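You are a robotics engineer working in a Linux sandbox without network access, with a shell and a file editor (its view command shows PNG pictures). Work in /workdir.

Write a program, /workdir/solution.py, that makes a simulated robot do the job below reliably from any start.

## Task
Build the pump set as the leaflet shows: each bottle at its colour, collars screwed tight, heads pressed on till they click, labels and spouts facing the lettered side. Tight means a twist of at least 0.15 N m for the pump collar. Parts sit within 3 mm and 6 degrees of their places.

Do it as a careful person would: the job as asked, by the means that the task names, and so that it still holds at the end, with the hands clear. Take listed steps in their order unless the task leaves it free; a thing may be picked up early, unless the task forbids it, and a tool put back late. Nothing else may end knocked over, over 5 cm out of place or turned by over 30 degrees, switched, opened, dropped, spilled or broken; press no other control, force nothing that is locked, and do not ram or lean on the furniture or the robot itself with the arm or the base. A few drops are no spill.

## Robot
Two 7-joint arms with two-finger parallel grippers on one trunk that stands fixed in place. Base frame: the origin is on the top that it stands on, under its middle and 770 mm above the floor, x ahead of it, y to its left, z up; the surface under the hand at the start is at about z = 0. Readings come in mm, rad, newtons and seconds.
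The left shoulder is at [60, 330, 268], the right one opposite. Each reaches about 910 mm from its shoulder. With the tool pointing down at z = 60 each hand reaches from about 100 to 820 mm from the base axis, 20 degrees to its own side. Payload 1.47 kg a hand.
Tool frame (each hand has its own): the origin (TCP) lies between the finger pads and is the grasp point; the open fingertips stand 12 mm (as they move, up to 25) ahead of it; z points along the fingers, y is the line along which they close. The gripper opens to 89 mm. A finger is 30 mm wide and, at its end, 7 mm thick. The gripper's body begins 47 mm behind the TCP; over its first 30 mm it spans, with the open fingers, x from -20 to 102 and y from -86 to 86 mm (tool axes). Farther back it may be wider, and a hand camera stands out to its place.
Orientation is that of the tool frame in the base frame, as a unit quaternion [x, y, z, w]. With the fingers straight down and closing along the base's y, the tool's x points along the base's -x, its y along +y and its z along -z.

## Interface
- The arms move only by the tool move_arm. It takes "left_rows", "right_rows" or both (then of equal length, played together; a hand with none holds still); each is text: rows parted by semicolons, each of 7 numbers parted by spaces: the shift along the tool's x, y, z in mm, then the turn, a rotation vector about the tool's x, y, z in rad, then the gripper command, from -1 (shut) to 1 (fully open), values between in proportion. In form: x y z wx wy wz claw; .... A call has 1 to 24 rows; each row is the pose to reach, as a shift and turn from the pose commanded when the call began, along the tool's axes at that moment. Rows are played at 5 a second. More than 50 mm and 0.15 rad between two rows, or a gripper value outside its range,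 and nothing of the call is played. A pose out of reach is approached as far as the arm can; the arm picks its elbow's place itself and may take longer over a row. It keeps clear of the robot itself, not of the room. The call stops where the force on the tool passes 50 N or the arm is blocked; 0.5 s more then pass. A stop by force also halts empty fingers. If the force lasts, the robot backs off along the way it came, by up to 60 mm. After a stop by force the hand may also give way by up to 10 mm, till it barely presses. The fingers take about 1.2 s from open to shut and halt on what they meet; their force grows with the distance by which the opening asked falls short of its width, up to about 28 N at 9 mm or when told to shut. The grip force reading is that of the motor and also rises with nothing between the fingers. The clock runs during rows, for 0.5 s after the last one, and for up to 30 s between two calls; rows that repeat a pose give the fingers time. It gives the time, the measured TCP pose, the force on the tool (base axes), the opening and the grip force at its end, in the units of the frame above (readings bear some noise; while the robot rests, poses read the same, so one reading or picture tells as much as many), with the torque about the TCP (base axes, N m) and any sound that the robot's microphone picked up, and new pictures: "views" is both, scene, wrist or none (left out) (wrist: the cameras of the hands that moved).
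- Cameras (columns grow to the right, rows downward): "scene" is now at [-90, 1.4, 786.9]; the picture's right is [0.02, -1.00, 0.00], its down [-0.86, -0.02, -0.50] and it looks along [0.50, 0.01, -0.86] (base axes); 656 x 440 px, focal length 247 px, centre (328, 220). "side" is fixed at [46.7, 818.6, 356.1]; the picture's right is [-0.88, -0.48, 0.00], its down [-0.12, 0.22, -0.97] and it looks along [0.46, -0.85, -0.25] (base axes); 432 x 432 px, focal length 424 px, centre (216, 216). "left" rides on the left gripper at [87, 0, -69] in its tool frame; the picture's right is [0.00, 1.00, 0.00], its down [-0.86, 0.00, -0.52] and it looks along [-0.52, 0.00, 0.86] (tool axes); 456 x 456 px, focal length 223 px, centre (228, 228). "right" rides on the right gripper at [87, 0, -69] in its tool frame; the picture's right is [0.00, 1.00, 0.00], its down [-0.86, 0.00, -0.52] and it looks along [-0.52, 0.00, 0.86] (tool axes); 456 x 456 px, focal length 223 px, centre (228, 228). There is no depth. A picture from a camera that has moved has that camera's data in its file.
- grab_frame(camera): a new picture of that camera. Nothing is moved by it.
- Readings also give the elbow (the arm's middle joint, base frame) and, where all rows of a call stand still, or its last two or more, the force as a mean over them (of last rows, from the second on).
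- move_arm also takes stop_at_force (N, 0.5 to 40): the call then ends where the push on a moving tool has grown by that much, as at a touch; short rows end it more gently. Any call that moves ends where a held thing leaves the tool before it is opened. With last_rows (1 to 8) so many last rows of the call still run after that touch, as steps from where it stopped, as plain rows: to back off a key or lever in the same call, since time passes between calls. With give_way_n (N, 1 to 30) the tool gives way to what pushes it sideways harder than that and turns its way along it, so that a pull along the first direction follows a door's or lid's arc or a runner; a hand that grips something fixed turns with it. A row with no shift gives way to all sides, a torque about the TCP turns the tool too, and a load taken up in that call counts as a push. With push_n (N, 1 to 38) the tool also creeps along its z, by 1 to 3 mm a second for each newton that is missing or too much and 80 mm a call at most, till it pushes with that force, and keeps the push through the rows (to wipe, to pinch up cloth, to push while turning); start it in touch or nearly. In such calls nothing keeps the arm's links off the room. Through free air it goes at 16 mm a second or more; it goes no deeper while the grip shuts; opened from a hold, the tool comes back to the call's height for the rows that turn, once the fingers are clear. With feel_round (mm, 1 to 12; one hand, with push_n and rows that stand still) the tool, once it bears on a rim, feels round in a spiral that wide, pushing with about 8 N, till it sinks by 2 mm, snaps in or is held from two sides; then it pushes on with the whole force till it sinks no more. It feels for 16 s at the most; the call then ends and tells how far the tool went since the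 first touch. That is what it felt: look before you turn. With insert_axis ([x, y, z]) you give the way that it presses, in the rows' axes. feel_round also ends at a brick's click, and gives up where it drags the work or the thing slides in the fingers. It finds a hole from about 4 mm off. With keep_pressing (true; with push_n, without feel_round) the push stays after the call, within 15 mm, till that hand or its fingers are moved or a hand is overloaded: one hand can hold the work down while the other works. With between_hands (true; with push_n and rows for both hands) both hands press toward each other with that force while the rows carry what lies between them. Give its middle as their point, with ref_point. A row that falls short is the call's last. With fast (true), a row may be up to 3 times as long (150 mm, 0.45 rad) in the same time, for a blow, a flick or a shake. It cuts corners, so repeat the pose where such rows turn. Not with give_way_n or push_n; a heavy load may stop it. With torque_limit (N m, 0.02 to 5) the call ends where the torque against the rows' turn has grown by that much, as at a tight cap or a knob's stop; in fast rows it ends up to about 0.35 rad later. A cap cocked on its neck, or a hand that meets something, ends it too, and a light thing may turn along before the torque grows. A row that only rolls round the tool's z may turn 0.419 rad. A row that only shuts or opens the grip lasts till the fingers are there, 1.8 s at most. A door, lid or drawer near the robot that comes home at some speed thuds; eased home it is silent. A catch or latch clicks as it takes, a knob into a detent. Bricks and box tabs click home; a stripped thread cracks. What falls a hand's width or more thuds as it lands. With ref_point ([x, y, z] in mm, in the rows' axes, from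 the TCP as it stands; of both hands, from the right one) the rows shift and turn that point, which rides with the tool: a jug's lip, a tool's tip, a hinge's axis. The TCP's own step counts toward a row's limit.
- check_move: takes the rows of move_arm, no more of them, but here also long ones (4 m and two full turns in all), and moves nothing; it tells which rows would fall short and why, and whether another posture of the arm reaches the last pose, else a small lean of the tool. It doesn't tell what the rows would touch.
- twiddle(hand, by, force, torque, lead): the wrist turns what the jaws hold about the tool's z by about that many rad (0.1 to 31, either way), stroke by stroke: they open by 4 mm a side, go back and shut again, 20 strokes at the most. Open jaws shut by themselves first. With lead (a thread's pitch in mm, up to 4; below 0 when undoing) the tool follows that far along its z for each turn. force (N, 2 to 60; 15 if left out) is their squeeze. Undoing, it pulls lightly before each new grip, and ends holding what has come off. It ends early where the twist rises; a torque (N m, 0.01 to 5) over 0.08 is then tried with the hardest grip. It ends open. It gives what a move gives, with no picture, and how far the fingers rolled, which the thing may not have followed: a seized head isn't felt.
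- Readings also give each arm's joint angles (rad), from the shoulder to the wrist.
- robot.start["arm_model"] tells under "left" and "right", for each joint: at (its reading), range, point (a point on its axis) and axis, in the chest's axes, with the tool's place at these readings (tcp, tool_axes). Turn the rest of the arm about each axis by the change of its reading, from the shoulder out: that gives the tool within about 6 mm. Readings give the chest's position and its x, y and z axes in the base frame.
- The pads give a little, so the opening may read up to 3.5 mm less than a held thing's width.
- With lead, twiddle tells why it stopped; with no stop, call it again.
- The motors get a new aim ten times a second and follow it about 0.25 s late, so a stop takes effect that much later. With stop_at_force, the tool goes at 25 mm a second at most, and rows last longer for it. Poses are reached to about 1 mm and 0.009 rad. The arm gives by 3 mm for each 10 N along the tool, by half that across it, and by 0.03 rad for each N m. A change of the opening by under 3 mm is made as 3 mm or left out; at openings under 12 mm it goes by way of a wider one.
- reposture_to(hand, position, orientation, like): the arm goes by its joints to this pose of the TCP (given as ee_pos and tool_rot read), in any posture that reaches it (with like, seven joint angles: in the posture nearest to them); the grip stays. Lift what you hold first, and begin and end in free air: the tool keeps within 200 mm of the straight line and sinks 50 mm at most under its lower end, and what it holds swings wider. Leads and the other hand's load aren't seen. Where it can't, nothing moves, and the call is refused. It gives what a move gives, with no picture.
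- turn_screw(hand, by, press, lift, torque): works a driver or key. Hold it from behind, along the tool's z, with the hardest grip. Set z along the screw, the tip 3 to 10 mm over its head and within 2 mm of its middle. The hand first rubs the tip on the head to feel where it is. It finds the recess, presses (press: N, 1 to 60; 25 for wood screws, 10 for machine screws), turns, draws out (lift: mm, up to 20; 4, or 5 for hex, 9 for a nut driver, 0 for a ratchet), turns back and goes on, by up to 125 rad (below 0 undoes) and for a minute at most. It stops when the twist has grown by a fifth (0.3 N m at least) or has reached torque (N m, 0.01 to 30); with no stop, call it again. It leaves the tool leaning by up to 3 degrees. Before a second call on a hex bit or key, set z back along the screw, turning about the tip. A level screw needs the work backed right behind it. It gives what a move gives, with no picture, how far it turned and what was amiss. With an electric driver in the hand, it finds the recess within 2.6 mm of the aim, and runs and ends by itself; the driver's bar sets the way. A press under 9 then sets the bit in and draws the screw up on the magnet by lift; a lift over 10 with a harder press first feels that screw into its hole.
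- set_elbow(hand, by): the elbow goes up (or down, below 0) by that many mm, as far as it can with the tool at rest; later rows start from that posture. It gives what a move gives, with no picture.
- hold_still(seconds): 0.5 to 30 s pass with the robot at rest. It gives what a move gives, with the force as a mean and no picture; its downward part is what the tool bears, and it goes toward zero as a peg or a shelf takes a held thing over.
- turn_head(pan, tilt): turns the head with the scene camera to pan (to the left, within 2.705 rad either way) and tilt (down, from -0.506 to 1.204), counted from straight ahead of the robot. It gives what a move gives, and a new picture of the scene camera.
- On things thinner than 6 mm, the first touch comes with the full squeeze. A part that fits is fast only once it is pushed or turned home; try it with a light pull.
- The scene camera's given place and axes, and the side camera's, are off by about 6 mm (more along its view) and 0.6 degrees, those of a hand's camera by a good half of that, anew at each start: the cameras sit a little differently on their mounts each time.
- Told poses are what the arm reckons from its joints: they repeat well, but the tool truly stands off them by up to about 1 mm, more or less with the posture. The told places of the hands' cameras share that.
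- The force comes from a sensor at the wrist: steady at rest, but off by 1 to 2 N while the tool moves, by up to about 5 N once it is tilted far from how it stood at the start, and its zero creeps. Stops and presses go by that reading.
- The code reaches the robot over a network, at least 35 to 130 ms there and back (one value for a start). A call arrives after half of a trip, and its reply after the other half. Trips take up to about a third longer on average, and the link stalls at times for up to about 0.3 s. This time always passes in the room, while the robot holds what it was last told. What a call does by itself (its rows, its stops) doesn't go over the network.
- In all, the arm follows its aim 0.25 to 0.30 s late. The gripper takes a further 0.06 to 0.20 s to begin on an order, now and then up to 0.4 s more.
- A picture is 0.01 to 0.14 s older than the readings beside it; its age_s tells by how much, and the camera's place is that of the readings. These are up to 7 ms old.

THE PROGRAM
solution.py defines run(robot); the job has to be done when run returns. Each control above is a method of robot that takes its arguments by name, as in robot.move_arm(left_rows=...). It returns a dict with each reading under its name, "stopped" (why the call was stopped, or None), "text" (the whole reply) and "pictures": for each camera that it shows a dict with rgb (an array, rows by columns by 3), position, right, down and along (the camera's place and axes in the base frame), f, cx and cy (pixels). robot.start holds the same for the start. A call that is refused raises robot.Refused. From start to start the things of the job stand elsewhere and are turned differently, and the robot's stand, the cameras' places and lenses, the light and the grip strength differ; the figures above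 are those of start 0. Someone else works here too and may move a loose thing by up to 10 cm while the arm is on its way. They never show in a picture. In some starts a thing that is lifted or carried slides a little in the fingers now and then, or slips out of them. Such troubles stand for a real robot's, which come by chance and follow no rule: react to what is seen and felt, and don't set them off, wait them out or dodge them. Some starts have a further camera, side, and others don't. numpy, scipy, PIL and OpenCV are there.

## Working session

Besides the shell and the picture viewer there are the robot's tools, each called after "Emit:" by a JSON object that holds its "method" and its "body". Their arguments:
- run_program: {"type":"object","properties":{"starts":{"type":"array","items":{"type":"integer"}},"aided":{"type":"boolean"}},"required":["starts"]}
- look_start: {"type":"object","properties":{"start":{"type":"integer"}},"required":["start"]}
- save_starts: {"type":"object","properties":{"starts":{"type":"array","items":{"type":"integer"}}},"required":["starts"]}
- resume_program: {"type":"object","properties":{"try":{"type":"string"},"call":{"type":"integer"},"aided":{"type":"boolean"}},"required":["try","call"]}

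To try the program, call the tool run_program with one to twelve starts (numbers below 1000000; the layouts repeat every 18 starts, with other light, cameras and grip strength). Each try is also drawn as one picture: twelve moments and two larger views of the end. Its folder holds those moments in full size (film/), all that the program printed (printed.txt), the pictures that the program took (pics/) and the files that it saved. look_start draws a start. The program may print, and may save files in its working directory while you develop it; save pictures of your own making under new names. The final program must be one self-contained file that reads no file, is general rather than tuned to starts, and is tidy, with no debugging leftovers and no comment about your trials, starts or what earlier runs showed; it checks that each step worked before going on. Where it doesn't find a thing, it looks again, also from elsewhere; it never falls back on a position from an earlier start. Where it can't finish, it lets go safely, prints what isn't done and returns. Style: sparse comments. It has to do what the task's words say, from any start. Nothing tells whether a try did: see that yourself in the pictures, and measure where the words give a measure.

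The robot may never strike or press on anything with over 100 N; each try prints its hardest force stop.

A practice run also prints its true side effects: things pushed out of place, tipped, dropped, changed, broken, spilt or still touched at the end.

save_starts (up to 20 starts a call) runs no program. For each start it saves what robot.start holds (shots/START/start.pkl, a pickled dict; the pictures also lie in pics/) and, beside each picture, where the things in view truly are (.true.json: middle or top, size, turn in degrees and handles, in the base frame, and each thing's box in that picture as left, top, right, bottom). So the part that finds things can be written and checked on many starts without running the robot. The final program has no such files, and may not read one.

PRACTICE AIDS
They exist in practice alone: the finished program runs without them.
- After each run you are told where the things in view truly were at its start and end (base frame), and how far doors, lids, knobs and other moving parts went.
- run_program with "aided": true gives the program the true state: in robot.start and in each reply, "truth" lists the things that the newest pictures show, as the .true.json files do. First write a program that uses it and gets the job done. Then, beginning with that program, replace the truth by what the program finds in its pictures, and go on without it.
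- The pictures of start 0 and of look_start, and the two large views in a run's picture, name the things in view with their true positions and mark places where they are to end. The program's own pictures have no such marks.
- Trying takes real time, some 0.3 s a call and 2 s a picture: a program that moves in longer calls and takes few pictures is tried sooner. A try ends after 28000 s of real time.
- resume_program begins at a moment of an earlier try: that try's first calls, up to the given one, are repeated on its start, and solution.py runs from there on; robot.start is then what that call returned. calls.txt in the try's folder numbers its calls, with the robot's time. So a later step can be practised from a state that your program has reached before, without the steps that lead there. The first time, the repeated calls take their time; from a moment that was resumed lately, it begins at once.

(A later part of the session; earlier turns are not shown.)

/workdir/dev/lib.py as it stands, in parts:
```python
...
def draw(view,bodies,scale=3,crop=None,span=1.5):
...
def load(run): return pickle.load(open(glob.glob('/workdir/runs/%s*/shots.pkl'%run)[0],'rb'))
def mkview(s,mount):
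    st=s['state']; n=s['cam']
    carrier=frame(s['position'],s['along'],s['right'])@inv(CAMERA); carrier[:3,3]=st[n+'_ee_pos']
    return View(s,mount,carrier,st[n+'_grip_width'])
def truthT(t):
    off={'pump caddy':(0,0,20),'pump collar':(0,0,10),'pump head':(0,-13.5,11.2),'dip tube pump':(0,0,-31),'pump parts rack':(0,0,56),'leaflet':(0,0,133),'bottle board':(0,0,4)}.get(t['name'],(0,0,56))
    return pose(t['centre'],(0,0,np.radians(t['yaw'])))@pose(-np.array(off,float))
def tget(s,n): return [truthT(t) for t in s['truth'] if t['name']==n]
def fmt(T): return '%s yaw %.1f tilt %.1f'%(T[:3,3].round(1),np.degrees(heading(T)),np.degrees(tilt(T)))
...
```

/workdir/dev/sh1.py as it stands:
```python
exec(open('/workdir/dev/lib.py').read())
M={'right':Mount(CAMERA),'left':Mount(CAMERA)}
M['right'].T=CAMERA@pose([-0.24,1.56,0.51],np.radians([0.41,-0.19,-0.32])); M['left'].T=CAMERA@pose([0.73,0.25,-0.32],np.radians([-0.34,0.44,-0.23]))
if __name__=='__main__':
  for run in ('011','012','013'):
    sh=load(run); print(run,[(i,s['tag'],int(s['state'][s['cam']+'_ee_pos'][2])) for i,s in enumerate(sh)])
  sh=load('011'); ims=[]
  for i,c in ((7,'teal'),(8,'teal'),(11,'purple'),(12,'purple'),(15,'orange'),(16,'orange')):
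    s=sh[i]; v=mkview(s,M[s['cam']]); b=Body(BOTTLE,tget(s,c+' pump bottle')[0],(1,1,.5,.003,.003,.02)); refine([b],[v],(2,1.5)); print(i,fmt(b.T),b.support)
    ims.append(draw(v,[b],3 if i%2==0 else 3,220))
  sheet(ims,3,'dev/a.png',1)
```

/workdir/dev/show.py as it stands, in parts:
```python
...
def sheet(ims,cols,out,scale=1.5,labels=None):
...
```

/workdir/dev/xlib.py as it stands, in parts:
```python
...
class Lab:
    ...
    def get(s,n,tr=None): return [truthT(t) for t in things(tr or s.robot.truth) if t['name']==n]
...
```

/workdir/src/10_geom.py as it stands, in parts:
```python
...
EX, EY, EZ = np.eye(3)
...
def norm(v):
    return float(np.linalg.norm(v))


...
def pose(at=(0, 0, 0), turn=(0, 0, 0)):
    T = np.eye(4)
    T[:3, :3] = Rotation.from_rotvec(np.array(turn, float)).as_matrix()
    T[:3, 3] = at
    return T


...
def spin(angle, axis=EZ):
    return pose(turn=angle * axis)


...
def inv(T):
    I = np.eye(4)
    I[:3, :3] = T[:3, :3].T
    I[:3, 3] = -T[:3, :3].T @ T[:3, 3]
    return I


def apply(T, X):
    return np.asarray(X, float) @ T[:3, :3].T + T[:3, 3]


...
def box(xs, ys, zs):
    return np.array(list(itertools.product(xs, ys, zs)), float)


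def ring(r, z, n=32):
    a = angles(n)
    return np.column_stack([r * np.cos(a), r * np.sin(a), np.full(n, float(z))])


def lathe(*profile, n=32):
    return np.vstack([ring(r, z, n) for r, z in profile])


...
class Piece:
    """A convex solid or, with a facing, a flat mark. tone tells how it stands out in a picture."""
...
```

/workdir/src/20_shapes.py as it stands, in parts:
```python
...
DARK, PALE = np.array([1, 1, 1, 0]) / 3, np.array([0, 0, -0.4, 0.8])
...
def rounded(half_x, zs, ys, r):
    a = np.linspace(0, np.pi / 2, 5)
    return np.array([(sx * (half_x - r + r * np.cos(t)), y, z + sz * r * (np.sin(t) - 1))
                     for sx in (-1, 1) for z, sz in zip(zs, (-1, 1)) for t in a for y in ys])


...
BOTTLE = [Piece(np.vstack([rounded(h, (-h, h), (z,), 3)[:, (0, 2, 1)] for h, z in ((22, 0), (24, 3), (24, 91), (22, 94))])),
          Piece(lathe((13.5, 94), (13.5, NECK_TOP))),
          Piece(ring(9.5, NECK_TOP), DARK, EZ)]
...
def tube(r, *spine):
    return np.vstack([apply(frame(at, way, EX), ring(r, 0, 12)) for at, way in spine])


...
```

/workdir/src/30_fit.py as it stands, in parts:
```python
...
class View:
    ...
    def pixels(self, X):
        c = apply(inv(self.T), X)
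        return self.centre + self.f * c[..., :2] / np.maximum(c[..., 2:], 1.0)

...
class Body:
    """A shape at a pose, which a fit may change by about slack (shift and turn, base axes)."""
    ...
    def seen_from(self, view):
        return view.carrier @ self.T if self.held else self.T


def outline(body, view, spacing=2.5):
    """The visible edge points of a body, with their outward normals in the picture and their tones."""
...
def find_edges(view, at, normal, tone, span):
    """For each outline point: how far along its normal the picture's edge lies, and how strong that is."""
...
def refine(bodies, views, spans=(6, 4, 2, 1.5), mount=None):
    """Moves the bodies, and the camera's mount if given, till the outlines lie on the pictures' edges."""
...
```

View /workdir/dev/a.png

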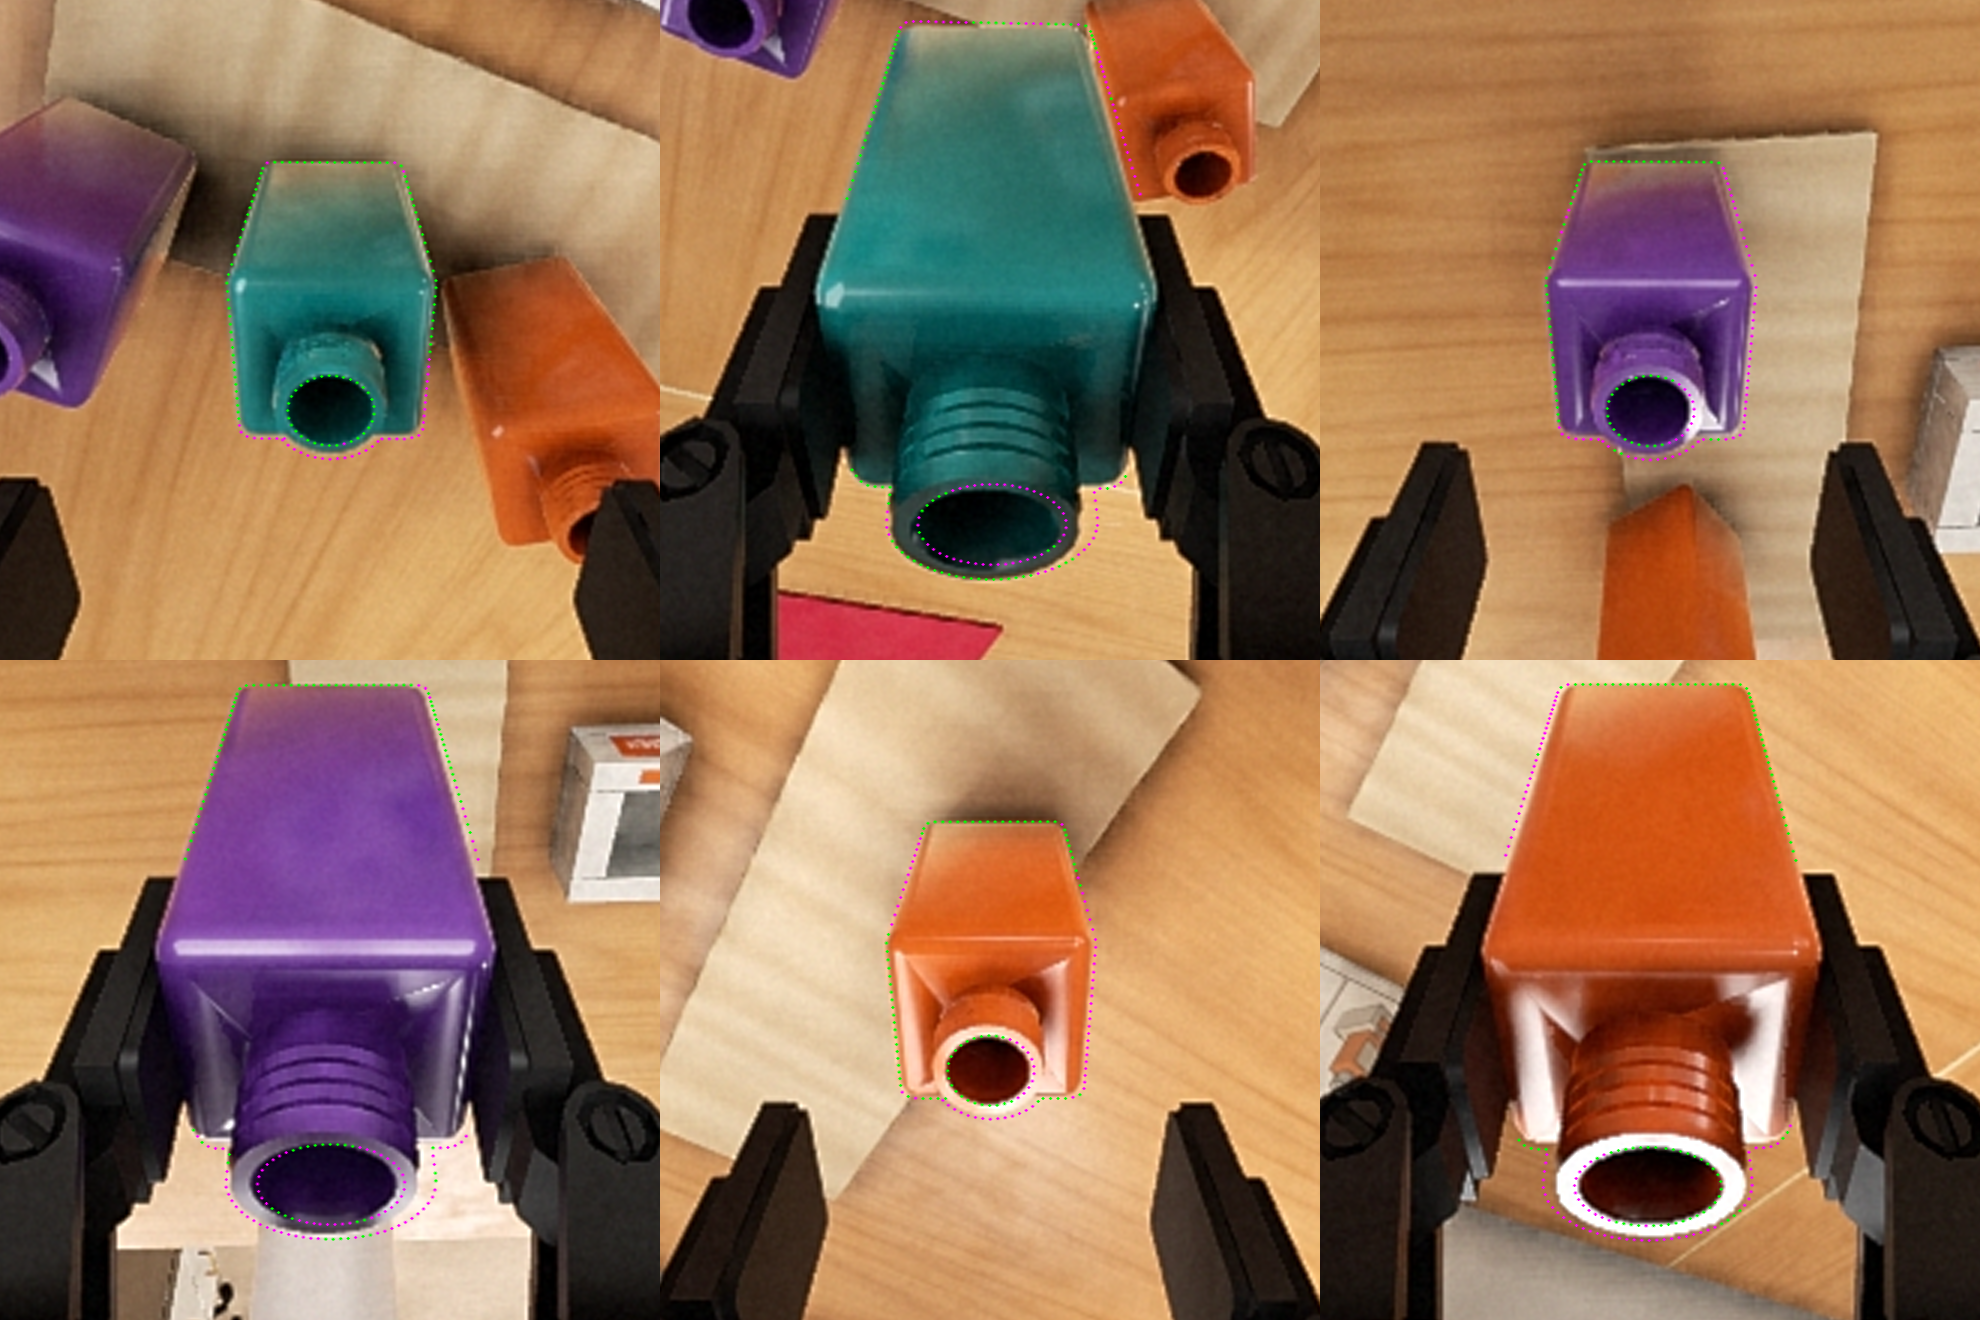

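```bash
cd /workdir; cat > dev/shfit.py <<'E'
exec(open('/workdir/dev/sh1.py').read().split("if __name__")[0])
def quality(b,v):
    P,n,t=outline(b,v,1.5)
    if not len(P): return 0,0
    at=v.pixels(apply(b.seen_from(v),P)); o,s=find_edges(v,at,n,t,2.0)
    return (np.exp(-o**2/(2*.6**2))*np.clip(s/20,0,1)).sum(),len(P)
def fitshape(make,p,steps,cases,rounds=3):
    p=dict(p)
    def score(p,keep=False):
        pieces=make(**p); tot=0
        for c in cases:
            b=Body(pieces,c['T0'],c['slack'],screens=c.get('screens',())); b.T=c.get('T',c['T0']).copy()
            refine([b],c['views'],(2.5,1.5) if keep else (1.5,))
            q=np.sum([quality(b,v) for v in c['views']],0); tot+=q[0]/max(q[1],1)
            if keep: c['T']=b.T; c['b']=b
        return tot/len(cases)
    best=score(p,True); best=score(p,True)
    for r in range(rounds):
        for k,st in steps.items():
            for sg in (1,-1):
                moved=False
                while True:
                    q=dict(p); q[k]=round(q[k]+sg*st/(1+r),3)
                    try: s=score(q)
                    except Exception: break
                    if s>best+2e-4: p,best,moved=q,s,True
                    else: break
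                if moved: break
        best=score(p,True); print(r,round(best,3),p,flush=True)
    return p
def showcases(cases,out,crop=200,scale=3,cols=4):
    sheet([draw(v,[c['b']],scale,crop) for c in cases for v in c['views']],cols,out,1)
E
cat > dev/sh2.py <<'E'
exec(open('/workdir/dev/shfit.py').read())
sh=load('011'); cases=[]
def make(h,r,top,z0,c0,c1,nr,mr,nt):
    return [Piece(np.vstack([rounded(a,(-a,a),(z,),r)[:,(0,2,1)] for a,z in ((h-c0,z0),(h,z0+c0),(h,top-c1),(h-c1,top))])),Piece(lathe((nr,top),(nr,nt))),Piece(ring(mr,nt),DARK,EZ)]
for i,c in ((7,'teal'),(8,'teal'),(9,'teal'),(11,'purple'),(12,'purple'),(15,'orange'),(16,'orange'),(7,'purple'),(11,'orange'),(8,'purple'),(8,'orange')):
    s=sh[i]; cases.append(dict(views=[mkview(s,M[s['cam']])],T0=tget(s,c+' pump bottle')[0],slack=(1,1,.2,.003,.003,.02)))
p=fitshape(make,dict(h=24,r=2.5,top=92,z0=0,c0=1,c1=1,nr=12.2,mr=9.5,nt=112),dict(nr=.4,mr=.4,top=1,h=.2,r=.7,c0=.7,c1=.7,nt=.4),cases)
showcases(cases,'dev/a.png',210,2.3)
for c in cases: print(fmt(inv(c['T0'])@c['T']),round(c['b'].support,2))
E
cat > dev/sh3.py <<'E'
exec(open('/workdir/dev/shfit.py').read())
a,b=load('012'),load('013'); cases=[]
def make(sr,sh_,ur,uz,cr,ct,ch,tz,tr,ky,kz,ey,ez,er):
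    return [Piece(lathe((sr,0),(sr,sh_),n=24),DARK),Piece(lathe((ur,sh_),(cr,uz),(cr,ct-ch),(cr-ch,ct)),DARK),
      Piece(tube(tr,((0,-10,tz),-EY),((0,-ky,kz),(0,-1,-.3))),DARK),Piece(tube(er,((0,-ky,kz),(0,-1,-.3)),((0,-ey,ez),(0,-1,-1))),DARK)]
def add(s,k,sl=(1.5,1.5,.3,.003,.003,.03)):
    t=[t for t in s['truth'] if t['name']=='pump head' and norm(np.array(t['centre'][:2])-k)<25][0]
    if t['tilt']>170: T=pose(t['centre'],(0,0,np.radians(t['yaw'])))@spin(np.pi,EX)@pose((0,13.5,-11.2))
    else: T=truthT(t)
    cases.append(dict(views=[mkview(s,M[s['cam']])],T0=T,slack=sl))
add(a[0],(334,-108)); add(a[7],(334,-108)); add(a[7],(317,-245)); add(b[7],(334,-108)); add(b[14],(317,-245)); add(a[0],(317,-245))
add(b[13],(389,1)); add(b[21],(389,1)); add(b[22],(389,1)); add(b[23],(389,1)); add(b[21],(393,75)); add(b[23],(393,75))
p=fitshape(make,dict(sr=8,sh_=10,ur=9,uz=13,cr=12.5,ct=22.5,ch=1,tz=17,tr=3.8,ky=32,kz=16.5,ey=38,ez=12,er=3.5),dict(cr=.3,ct=.4,ch=.5,sr=.5,sh_=1,ur=1,uz=1,tz=.6,tr=.3,ky=1,kz=.6,ey=.6,ez=.8,er=.3),cases)
showcases(cases,'dev/b.png',100,4.5)
for c in cases: print(fmt(inv(c['T0'])@c['T']),round(c['b'].support,2))
E
(python3 dev/sh2.py > /tmp/a.txt 2>&1 &) ; python3 dev/sh3.py; sleep 20; cat /tmp/a.txt
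```

```text
0 0.863 {'sr': 8.5, 'sh_': 10, 'ur': 9, 'uz': 13, 'cr': 12.2, 'ct': 22.9, 'ch': 1, 'tz': 18.2, 'tr': 3.5, 'ky': 33.0, 'kz': 17.1, 'ey': 37.4, 'ez': 12, 'er': 3.5}
1 0.875 {'sr': 8.5, 'sh_': 11.0, 'ur': 9, 'uz': 13, 'cr': 12.05, 'ct': 22.9, 'ch': 1, 'tz': 18.5, 'tr': 3.5, 'ky': 32.5, 'kz': 17.1, 'ey': 37.4, 'ez': 12, 'er': 3.5}
2 0.887 {'sr': 8.667, 'sh_': 11.333, 'ur': 9, 'uz': 13, 'cr': 12.15, 'ct': 22.767, 'ch': 1, 'tz': 18.9, 'tr': 3.5, 'ky': 32.5, 'kz': 17.1, 'ey': 37.4, 'ez': 12, 'er': 3.5}
[ 0.9 -0.2 -0.1] yaw -0.8 tilt 0.0 0.94
[ 0.4 -0.1  0. ] yaw -0.5 tilt 0.0 0.99
[ 0.  1. -0.] yaw 0.1 tilt 0.0 0.96
[ 0.6 -0.1 -0. ] yaw -0.1 tilt 0.0 0.96
[ 0.2  0.5 -0.1] yaw -0.2 tilt 0.0 0.95
[-0.2  0.9 -0. ] yaw -0.4 tilt 0.0 0.93
[0.1 0.1 0. ] yaw -0.3 tilt 0.0 0.97
[ 0.1  0.2 -0. ] yaw -0.3 tilt 0.0 0.9
[ 0.   0.2 -0. ] yaw 0.6 tilt 0.0 1.0
[ 0.1 -0.2 -0. ] yaw 0.0 tilt 0.0 1.0
[ 0.4  0.7 -0. ] yaw -0.2 tilt 0.0 0.99
[0.6 0.6 0. ] yaw -0.3 tilt 0.0 0.94
0 0.697 {'h': 23.0, 'r': 1.8, 'top': 90.0, 'z0': 0, 'c0': 1.7, 'c1': 1, 'nr': 12.2, 'mr': 9.1, 'nt': 112}
1 0.778 {'h': 23.1, 'r': 2.15, 'top': 93.0, 'z0': 0, 'c0': 2.4, 'c1': 1.35, 'nr': 12.2, 'mr': 9.3, 'nt': 112.2}
2 0.797 {'h': 23.033, 'r': 2.616, 'top': 93.0, 'z0': 0, 'c0': 2.633, 'c1': 1.35, 'nr': 11.934, 'mr': 9.167, 'nt': 112.2}
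[0.1 0.5 0. ] yaw 0.6 tilt 0.1 0.85
[-0.3  0.7  0.2] yaw 0.3 tilt 0.0 0.9
[ 0.5 -0.2  0.1] yaw 0.0 tilt 0.1 0.86
[-0.1 -0.5  0. ] yaw 0.1 tilt 0.1 0.95
[-0.1 -1.  -0. ] yaw -0.6 tilt 0.2 0.9
[-0.2  0.1  0. ] yaw -0.1 tilt 0.1 0.95
[ 0.1 -0.2  0. ] yaw 0.1 tilt 0.1 0.95
[ 0.2 -0.2  0. ] yaw 0.1 tilt 0.1 0.91
[ 0.2  0.2 -0. ] yaw -0.1 tilt 0.0 0.91
[ 0.2 -0.2  0. ] yaw 0.2 tilt 0.1 0.84
[ 0.1 -0.3 -0. ] yaw 0.6 tilt 0.0 0.91
```

View /workdir/dev/b.png

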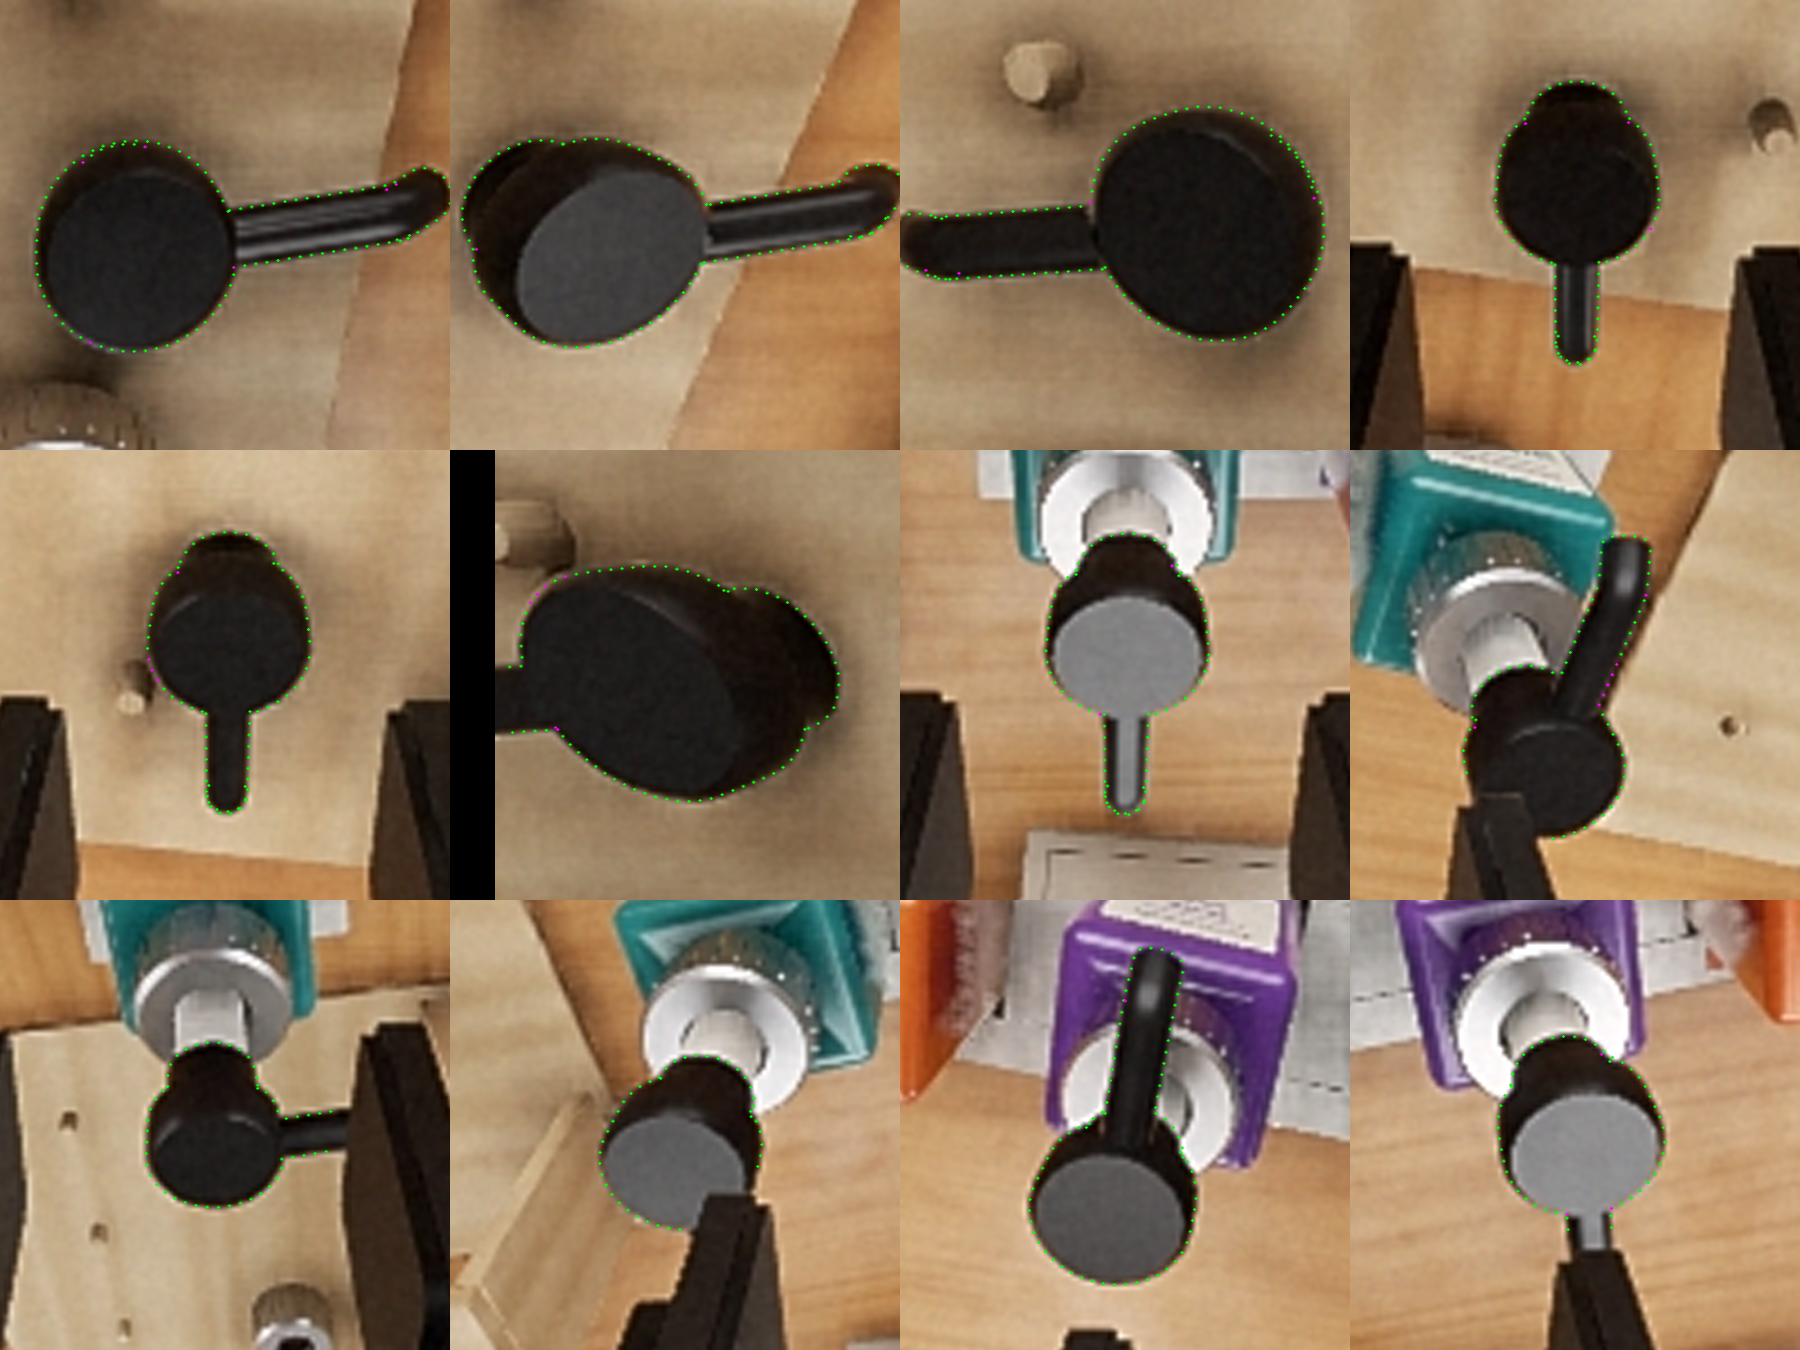

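View /workdir/dev/a.png

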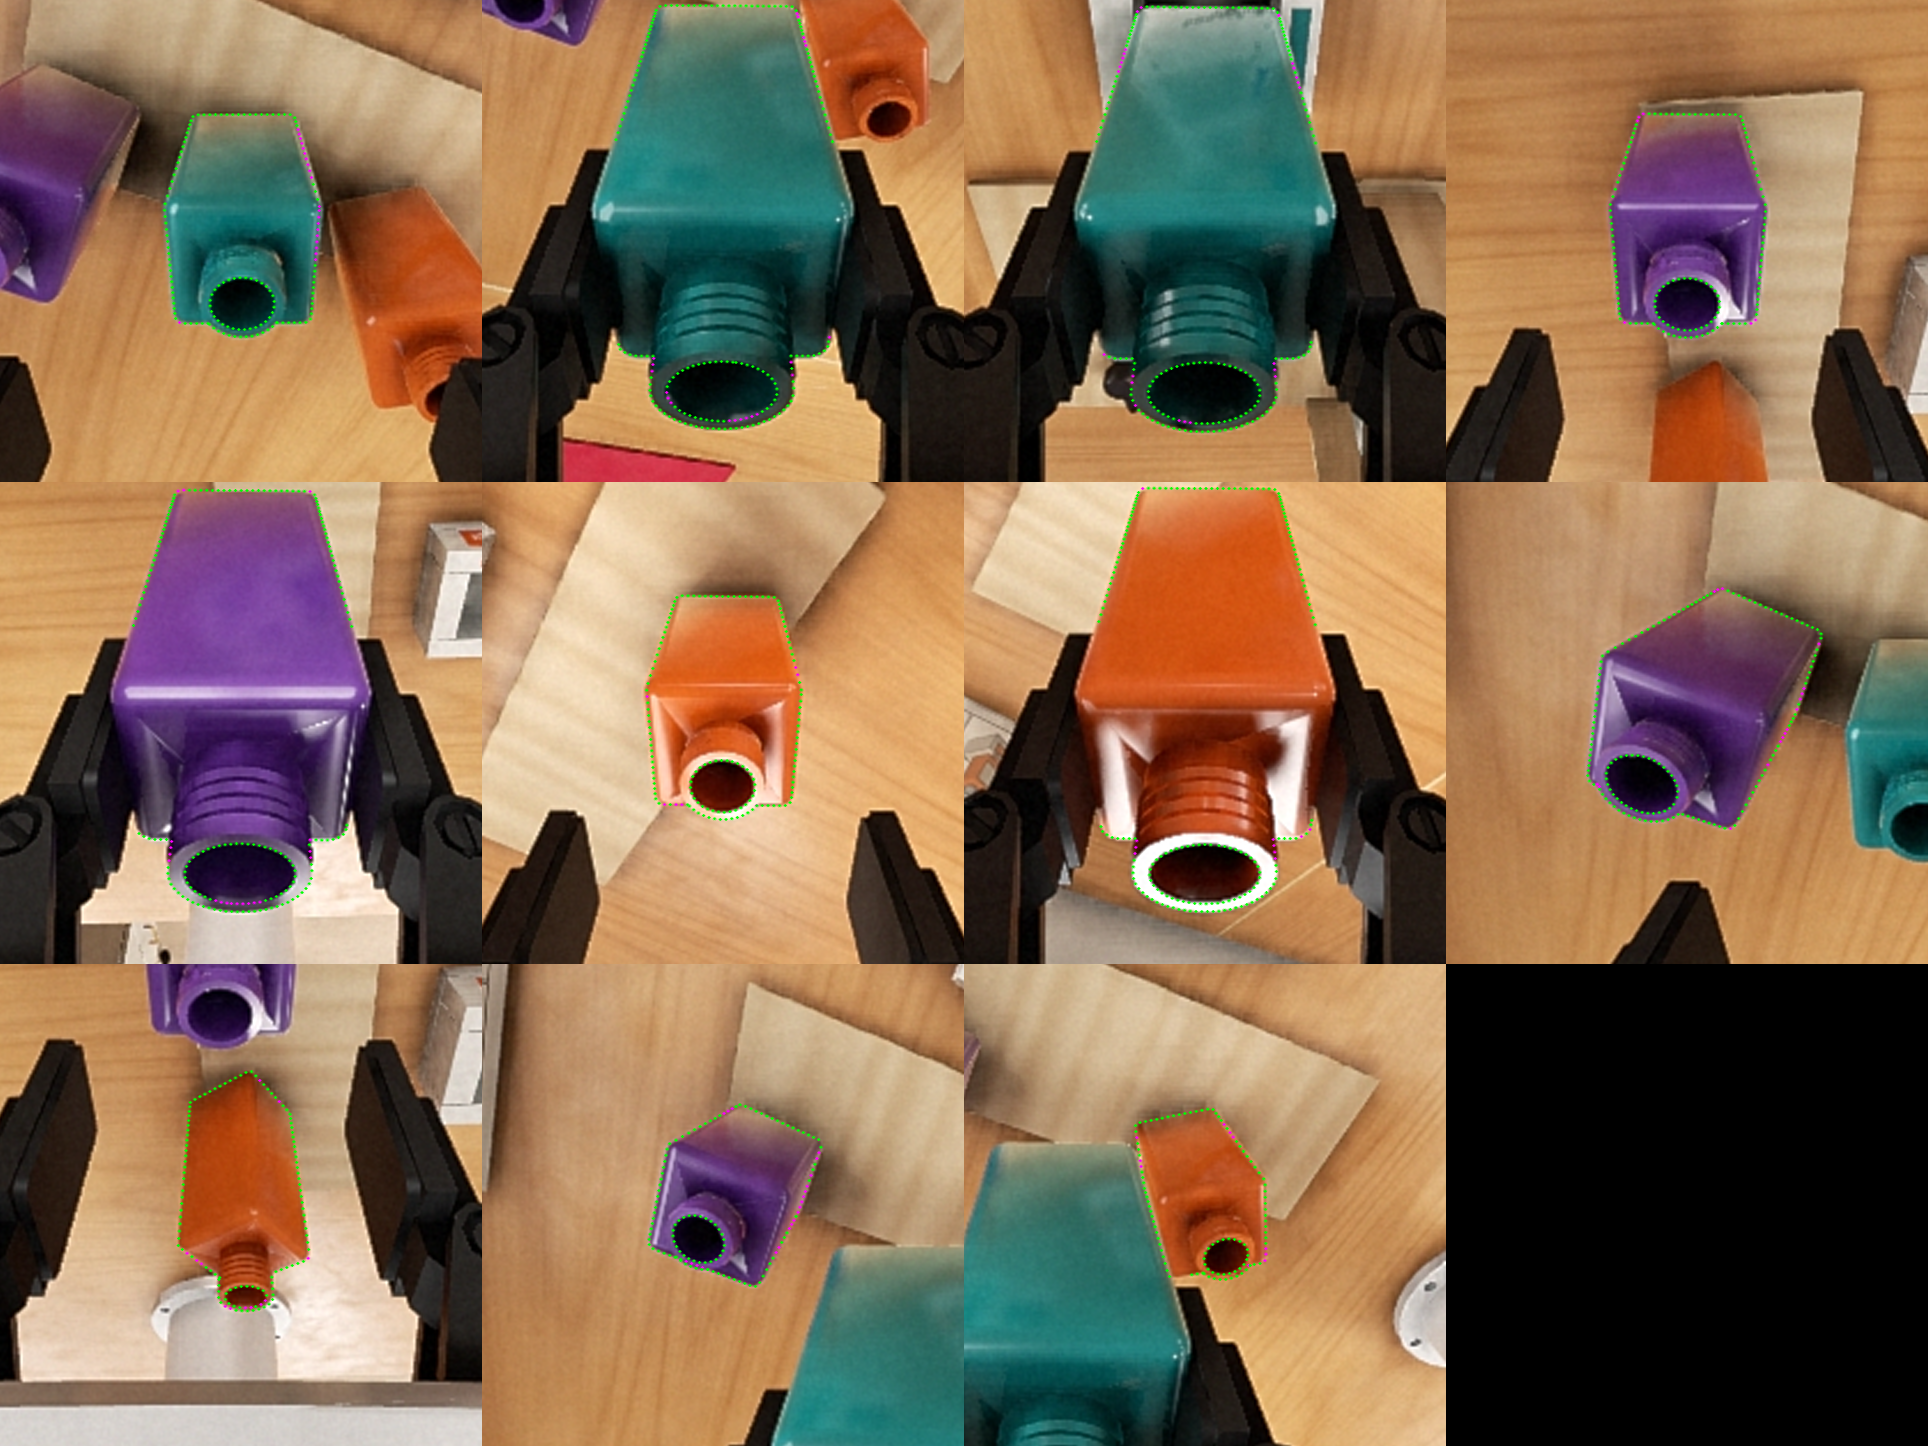

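```bash
cd /workdir; cat > dev/sh4.py <<'E'
exec(open('/workdir/dev/shfit.py').read())
a,b,c=load('012'),load('013'),load('011'); cases=[]
def make(r,h,ch,tr,hr,b0):
    return [Piece(lathe((r-b0,0),(r,b0),(r,h-ch),(tr,h))),Piece(ring(hr,h),DARK,EZ),Piece(ring(tr-.01,h),None,EZ)]
def add(s,k,sl=(1.5,1.5,.3,.003,.003,.0)):
    t=[t for t in s['truth'] if t['name']=='pump collar' and norm(np.array(t['centre'][:2])-k)<25][0]
    cases.append(dict(views=[mkview(s,M[s['cam']])],T0=truthT(t),slack=sl))
add(a[0],(379,-131)); add(a[0],(378,-193)); add(a[0],(376,-255)); add(a[7],(378,-193)); add(a[7],(376,-255)); add(a[1],(378,-193)); add(b[14],(376,-255)); add(b[7],(376,-255))
add(a[1],(379,-131),(2,2,2,.01,.01,0)); add(a[2],(376,0),(2,2,2,.01,.01,0)); add(a[8],(378,-193),(2,2,2,.01,.01,0)); add(a[9],(378,75),(2,2,2,.01,.01,0))
p=fitshape(make,dict(r=17,h=20,ch=1,tr=16,hr=8,b0=.3),dict(r=.3,tr=.4,hr=.3,h=.4,ch=.5,b0=.5),cases)
showcases(cases,'dev/a.png',100,4.5)
for c in cases: print(fmt(inv(c['T0'])@c['T']),round(c['b'].support,2))
E
cat > dev/sh5.py <<'E'
exec(open('/workdir/dev/shfit.py').read())
c=load('011'); cases=[]
def make(tr,br,bz,tz,fr,fh,ur,uh,sr,st,tl):
    return [Piece(lathe((tr-.5,-tl),(tr,1-tl),(tr,-tz),n=16),PALE),Piece(lathe((tr+.5,-tz),(br,-bz),(br,0),n=24),PALE),Piece(lathe((fr,0),(fr,fh)),PALE),Piece(lathe((ur,fh),(ur,uh),n=24),PALE),Piece(lathe((sr,uh),(sr,st-1),(sr-.8,st),n=24),PALE)]
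def add(s,k,sl=(1.5,1.5,.3,.003,.003,.0),scr=()):
    t=[t for t in s['truth'] if t['name']=='dip tube pump' and norm(np.array(t['centre'][:2])-k)<25][0]
    cases.append(dict(views=[mkview(s,M[s['cam']])],T0=truthT(t),slack=sl,screens=scr))
rack=pose((373,-192,0),(0,0,np.radians(-91))); scr=[([Piece(box((-100,100),(65,115),(60,111)))],rack)]
add(c[19],(465,-132),scr=scr); add(c[19],(463,-194),scr=scr); add(c[23],(463,-194),scr=scr); add(c[23],(462,-256),scr=scr); add(c[27],(462,-256),scr=scr)
for i,k in ((20,(465,-132)),(21,(376,1)),(24,(463,-194)),(25,(378,75)),(29,(380,149))): add(c[i],k,(2,2,1,.01,.01,0))
for i,k in ((22,(376,1)),(26,(378,75))): add(c[i],k,scr=[(BOTTLE,pose((*k,11),(0,0,np.radians(88))))])
p=fitshape(make,dict(tr=3,br=7,bz=30,tz=38,fr=12,fh=2,ur=7.1,uh=20,sr=4,st=36,tl=98),dict(tr=.3,br=.3,bz=1.5,tz=1.5,fr=.3,fh=.4,ur=.2,uh=.6,sr=.2,st=.4,tl=1),cases)
showcases(cases,'dev/b.png',150,3)
for c in cases: print(fmt(inv(c['T0'])@c['T']),round(c['b'].support,2))
E
(python3 dev/sh4.py > /tmp/a.txt 2>&1 &) ; python3 dev/sh5.py; sleep 2; cat /tmp/a.txt
```

```text
0 0.826 {'r': 17, 'h': 20, 'ch': 5.0, 'tr': 15.6, 'hr': 8.3, 'b0': 0.3}
1 0.827 {'r': 17, 'h': 20, 'ch': 5.0, 'tr': 15.6, 'hr': 8.3, 'b0': 0.05}Traceback (most recent call last):
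  File "/workdir/dev/sh5.py", line 12, in <module>
    p=fitshape(make,dict(tr=3,br=7,bz=30,tz=38,fr=12,fh=2,ur=7.1,uh=20,sr=4,st=36,tl=98),dict(tr=.3,br=.3,bz=1.5,tz=1.5,fr=.3,fh=.4,ur=.2,uh=.6,sr=.2,st=.4,tl=1),cases)
  File "<string>", line 17, in fitshape
  File "<string>", line 13, in score
  File "/workdir/src/30_fit.py", line 160, in refine
    P, normal, tone = outline(body, view)
                      ~~~~~~~^^^^^^^^^^^^
  File "/workdir/src/30_fit.py", line 131, in outline
    keep &= other.entry(apply(local, eye), (P - eye) @ local[:3, :3].T, 1.0) > 0.985
            ~~~~~~~~~~~^^^^^^^^^^^^^^^^^^^^^^^^^^^^^^^^^^^^^^^^^^^^^^^^^^^^^
  File "/workdir/src/10_geom.py", line 121, in entry
    slope = rays @ self.planes[:, :3].T
                   ^^^^^^^^^^^
AttributeError: 'Piece' object has no attribute 'planes'
```

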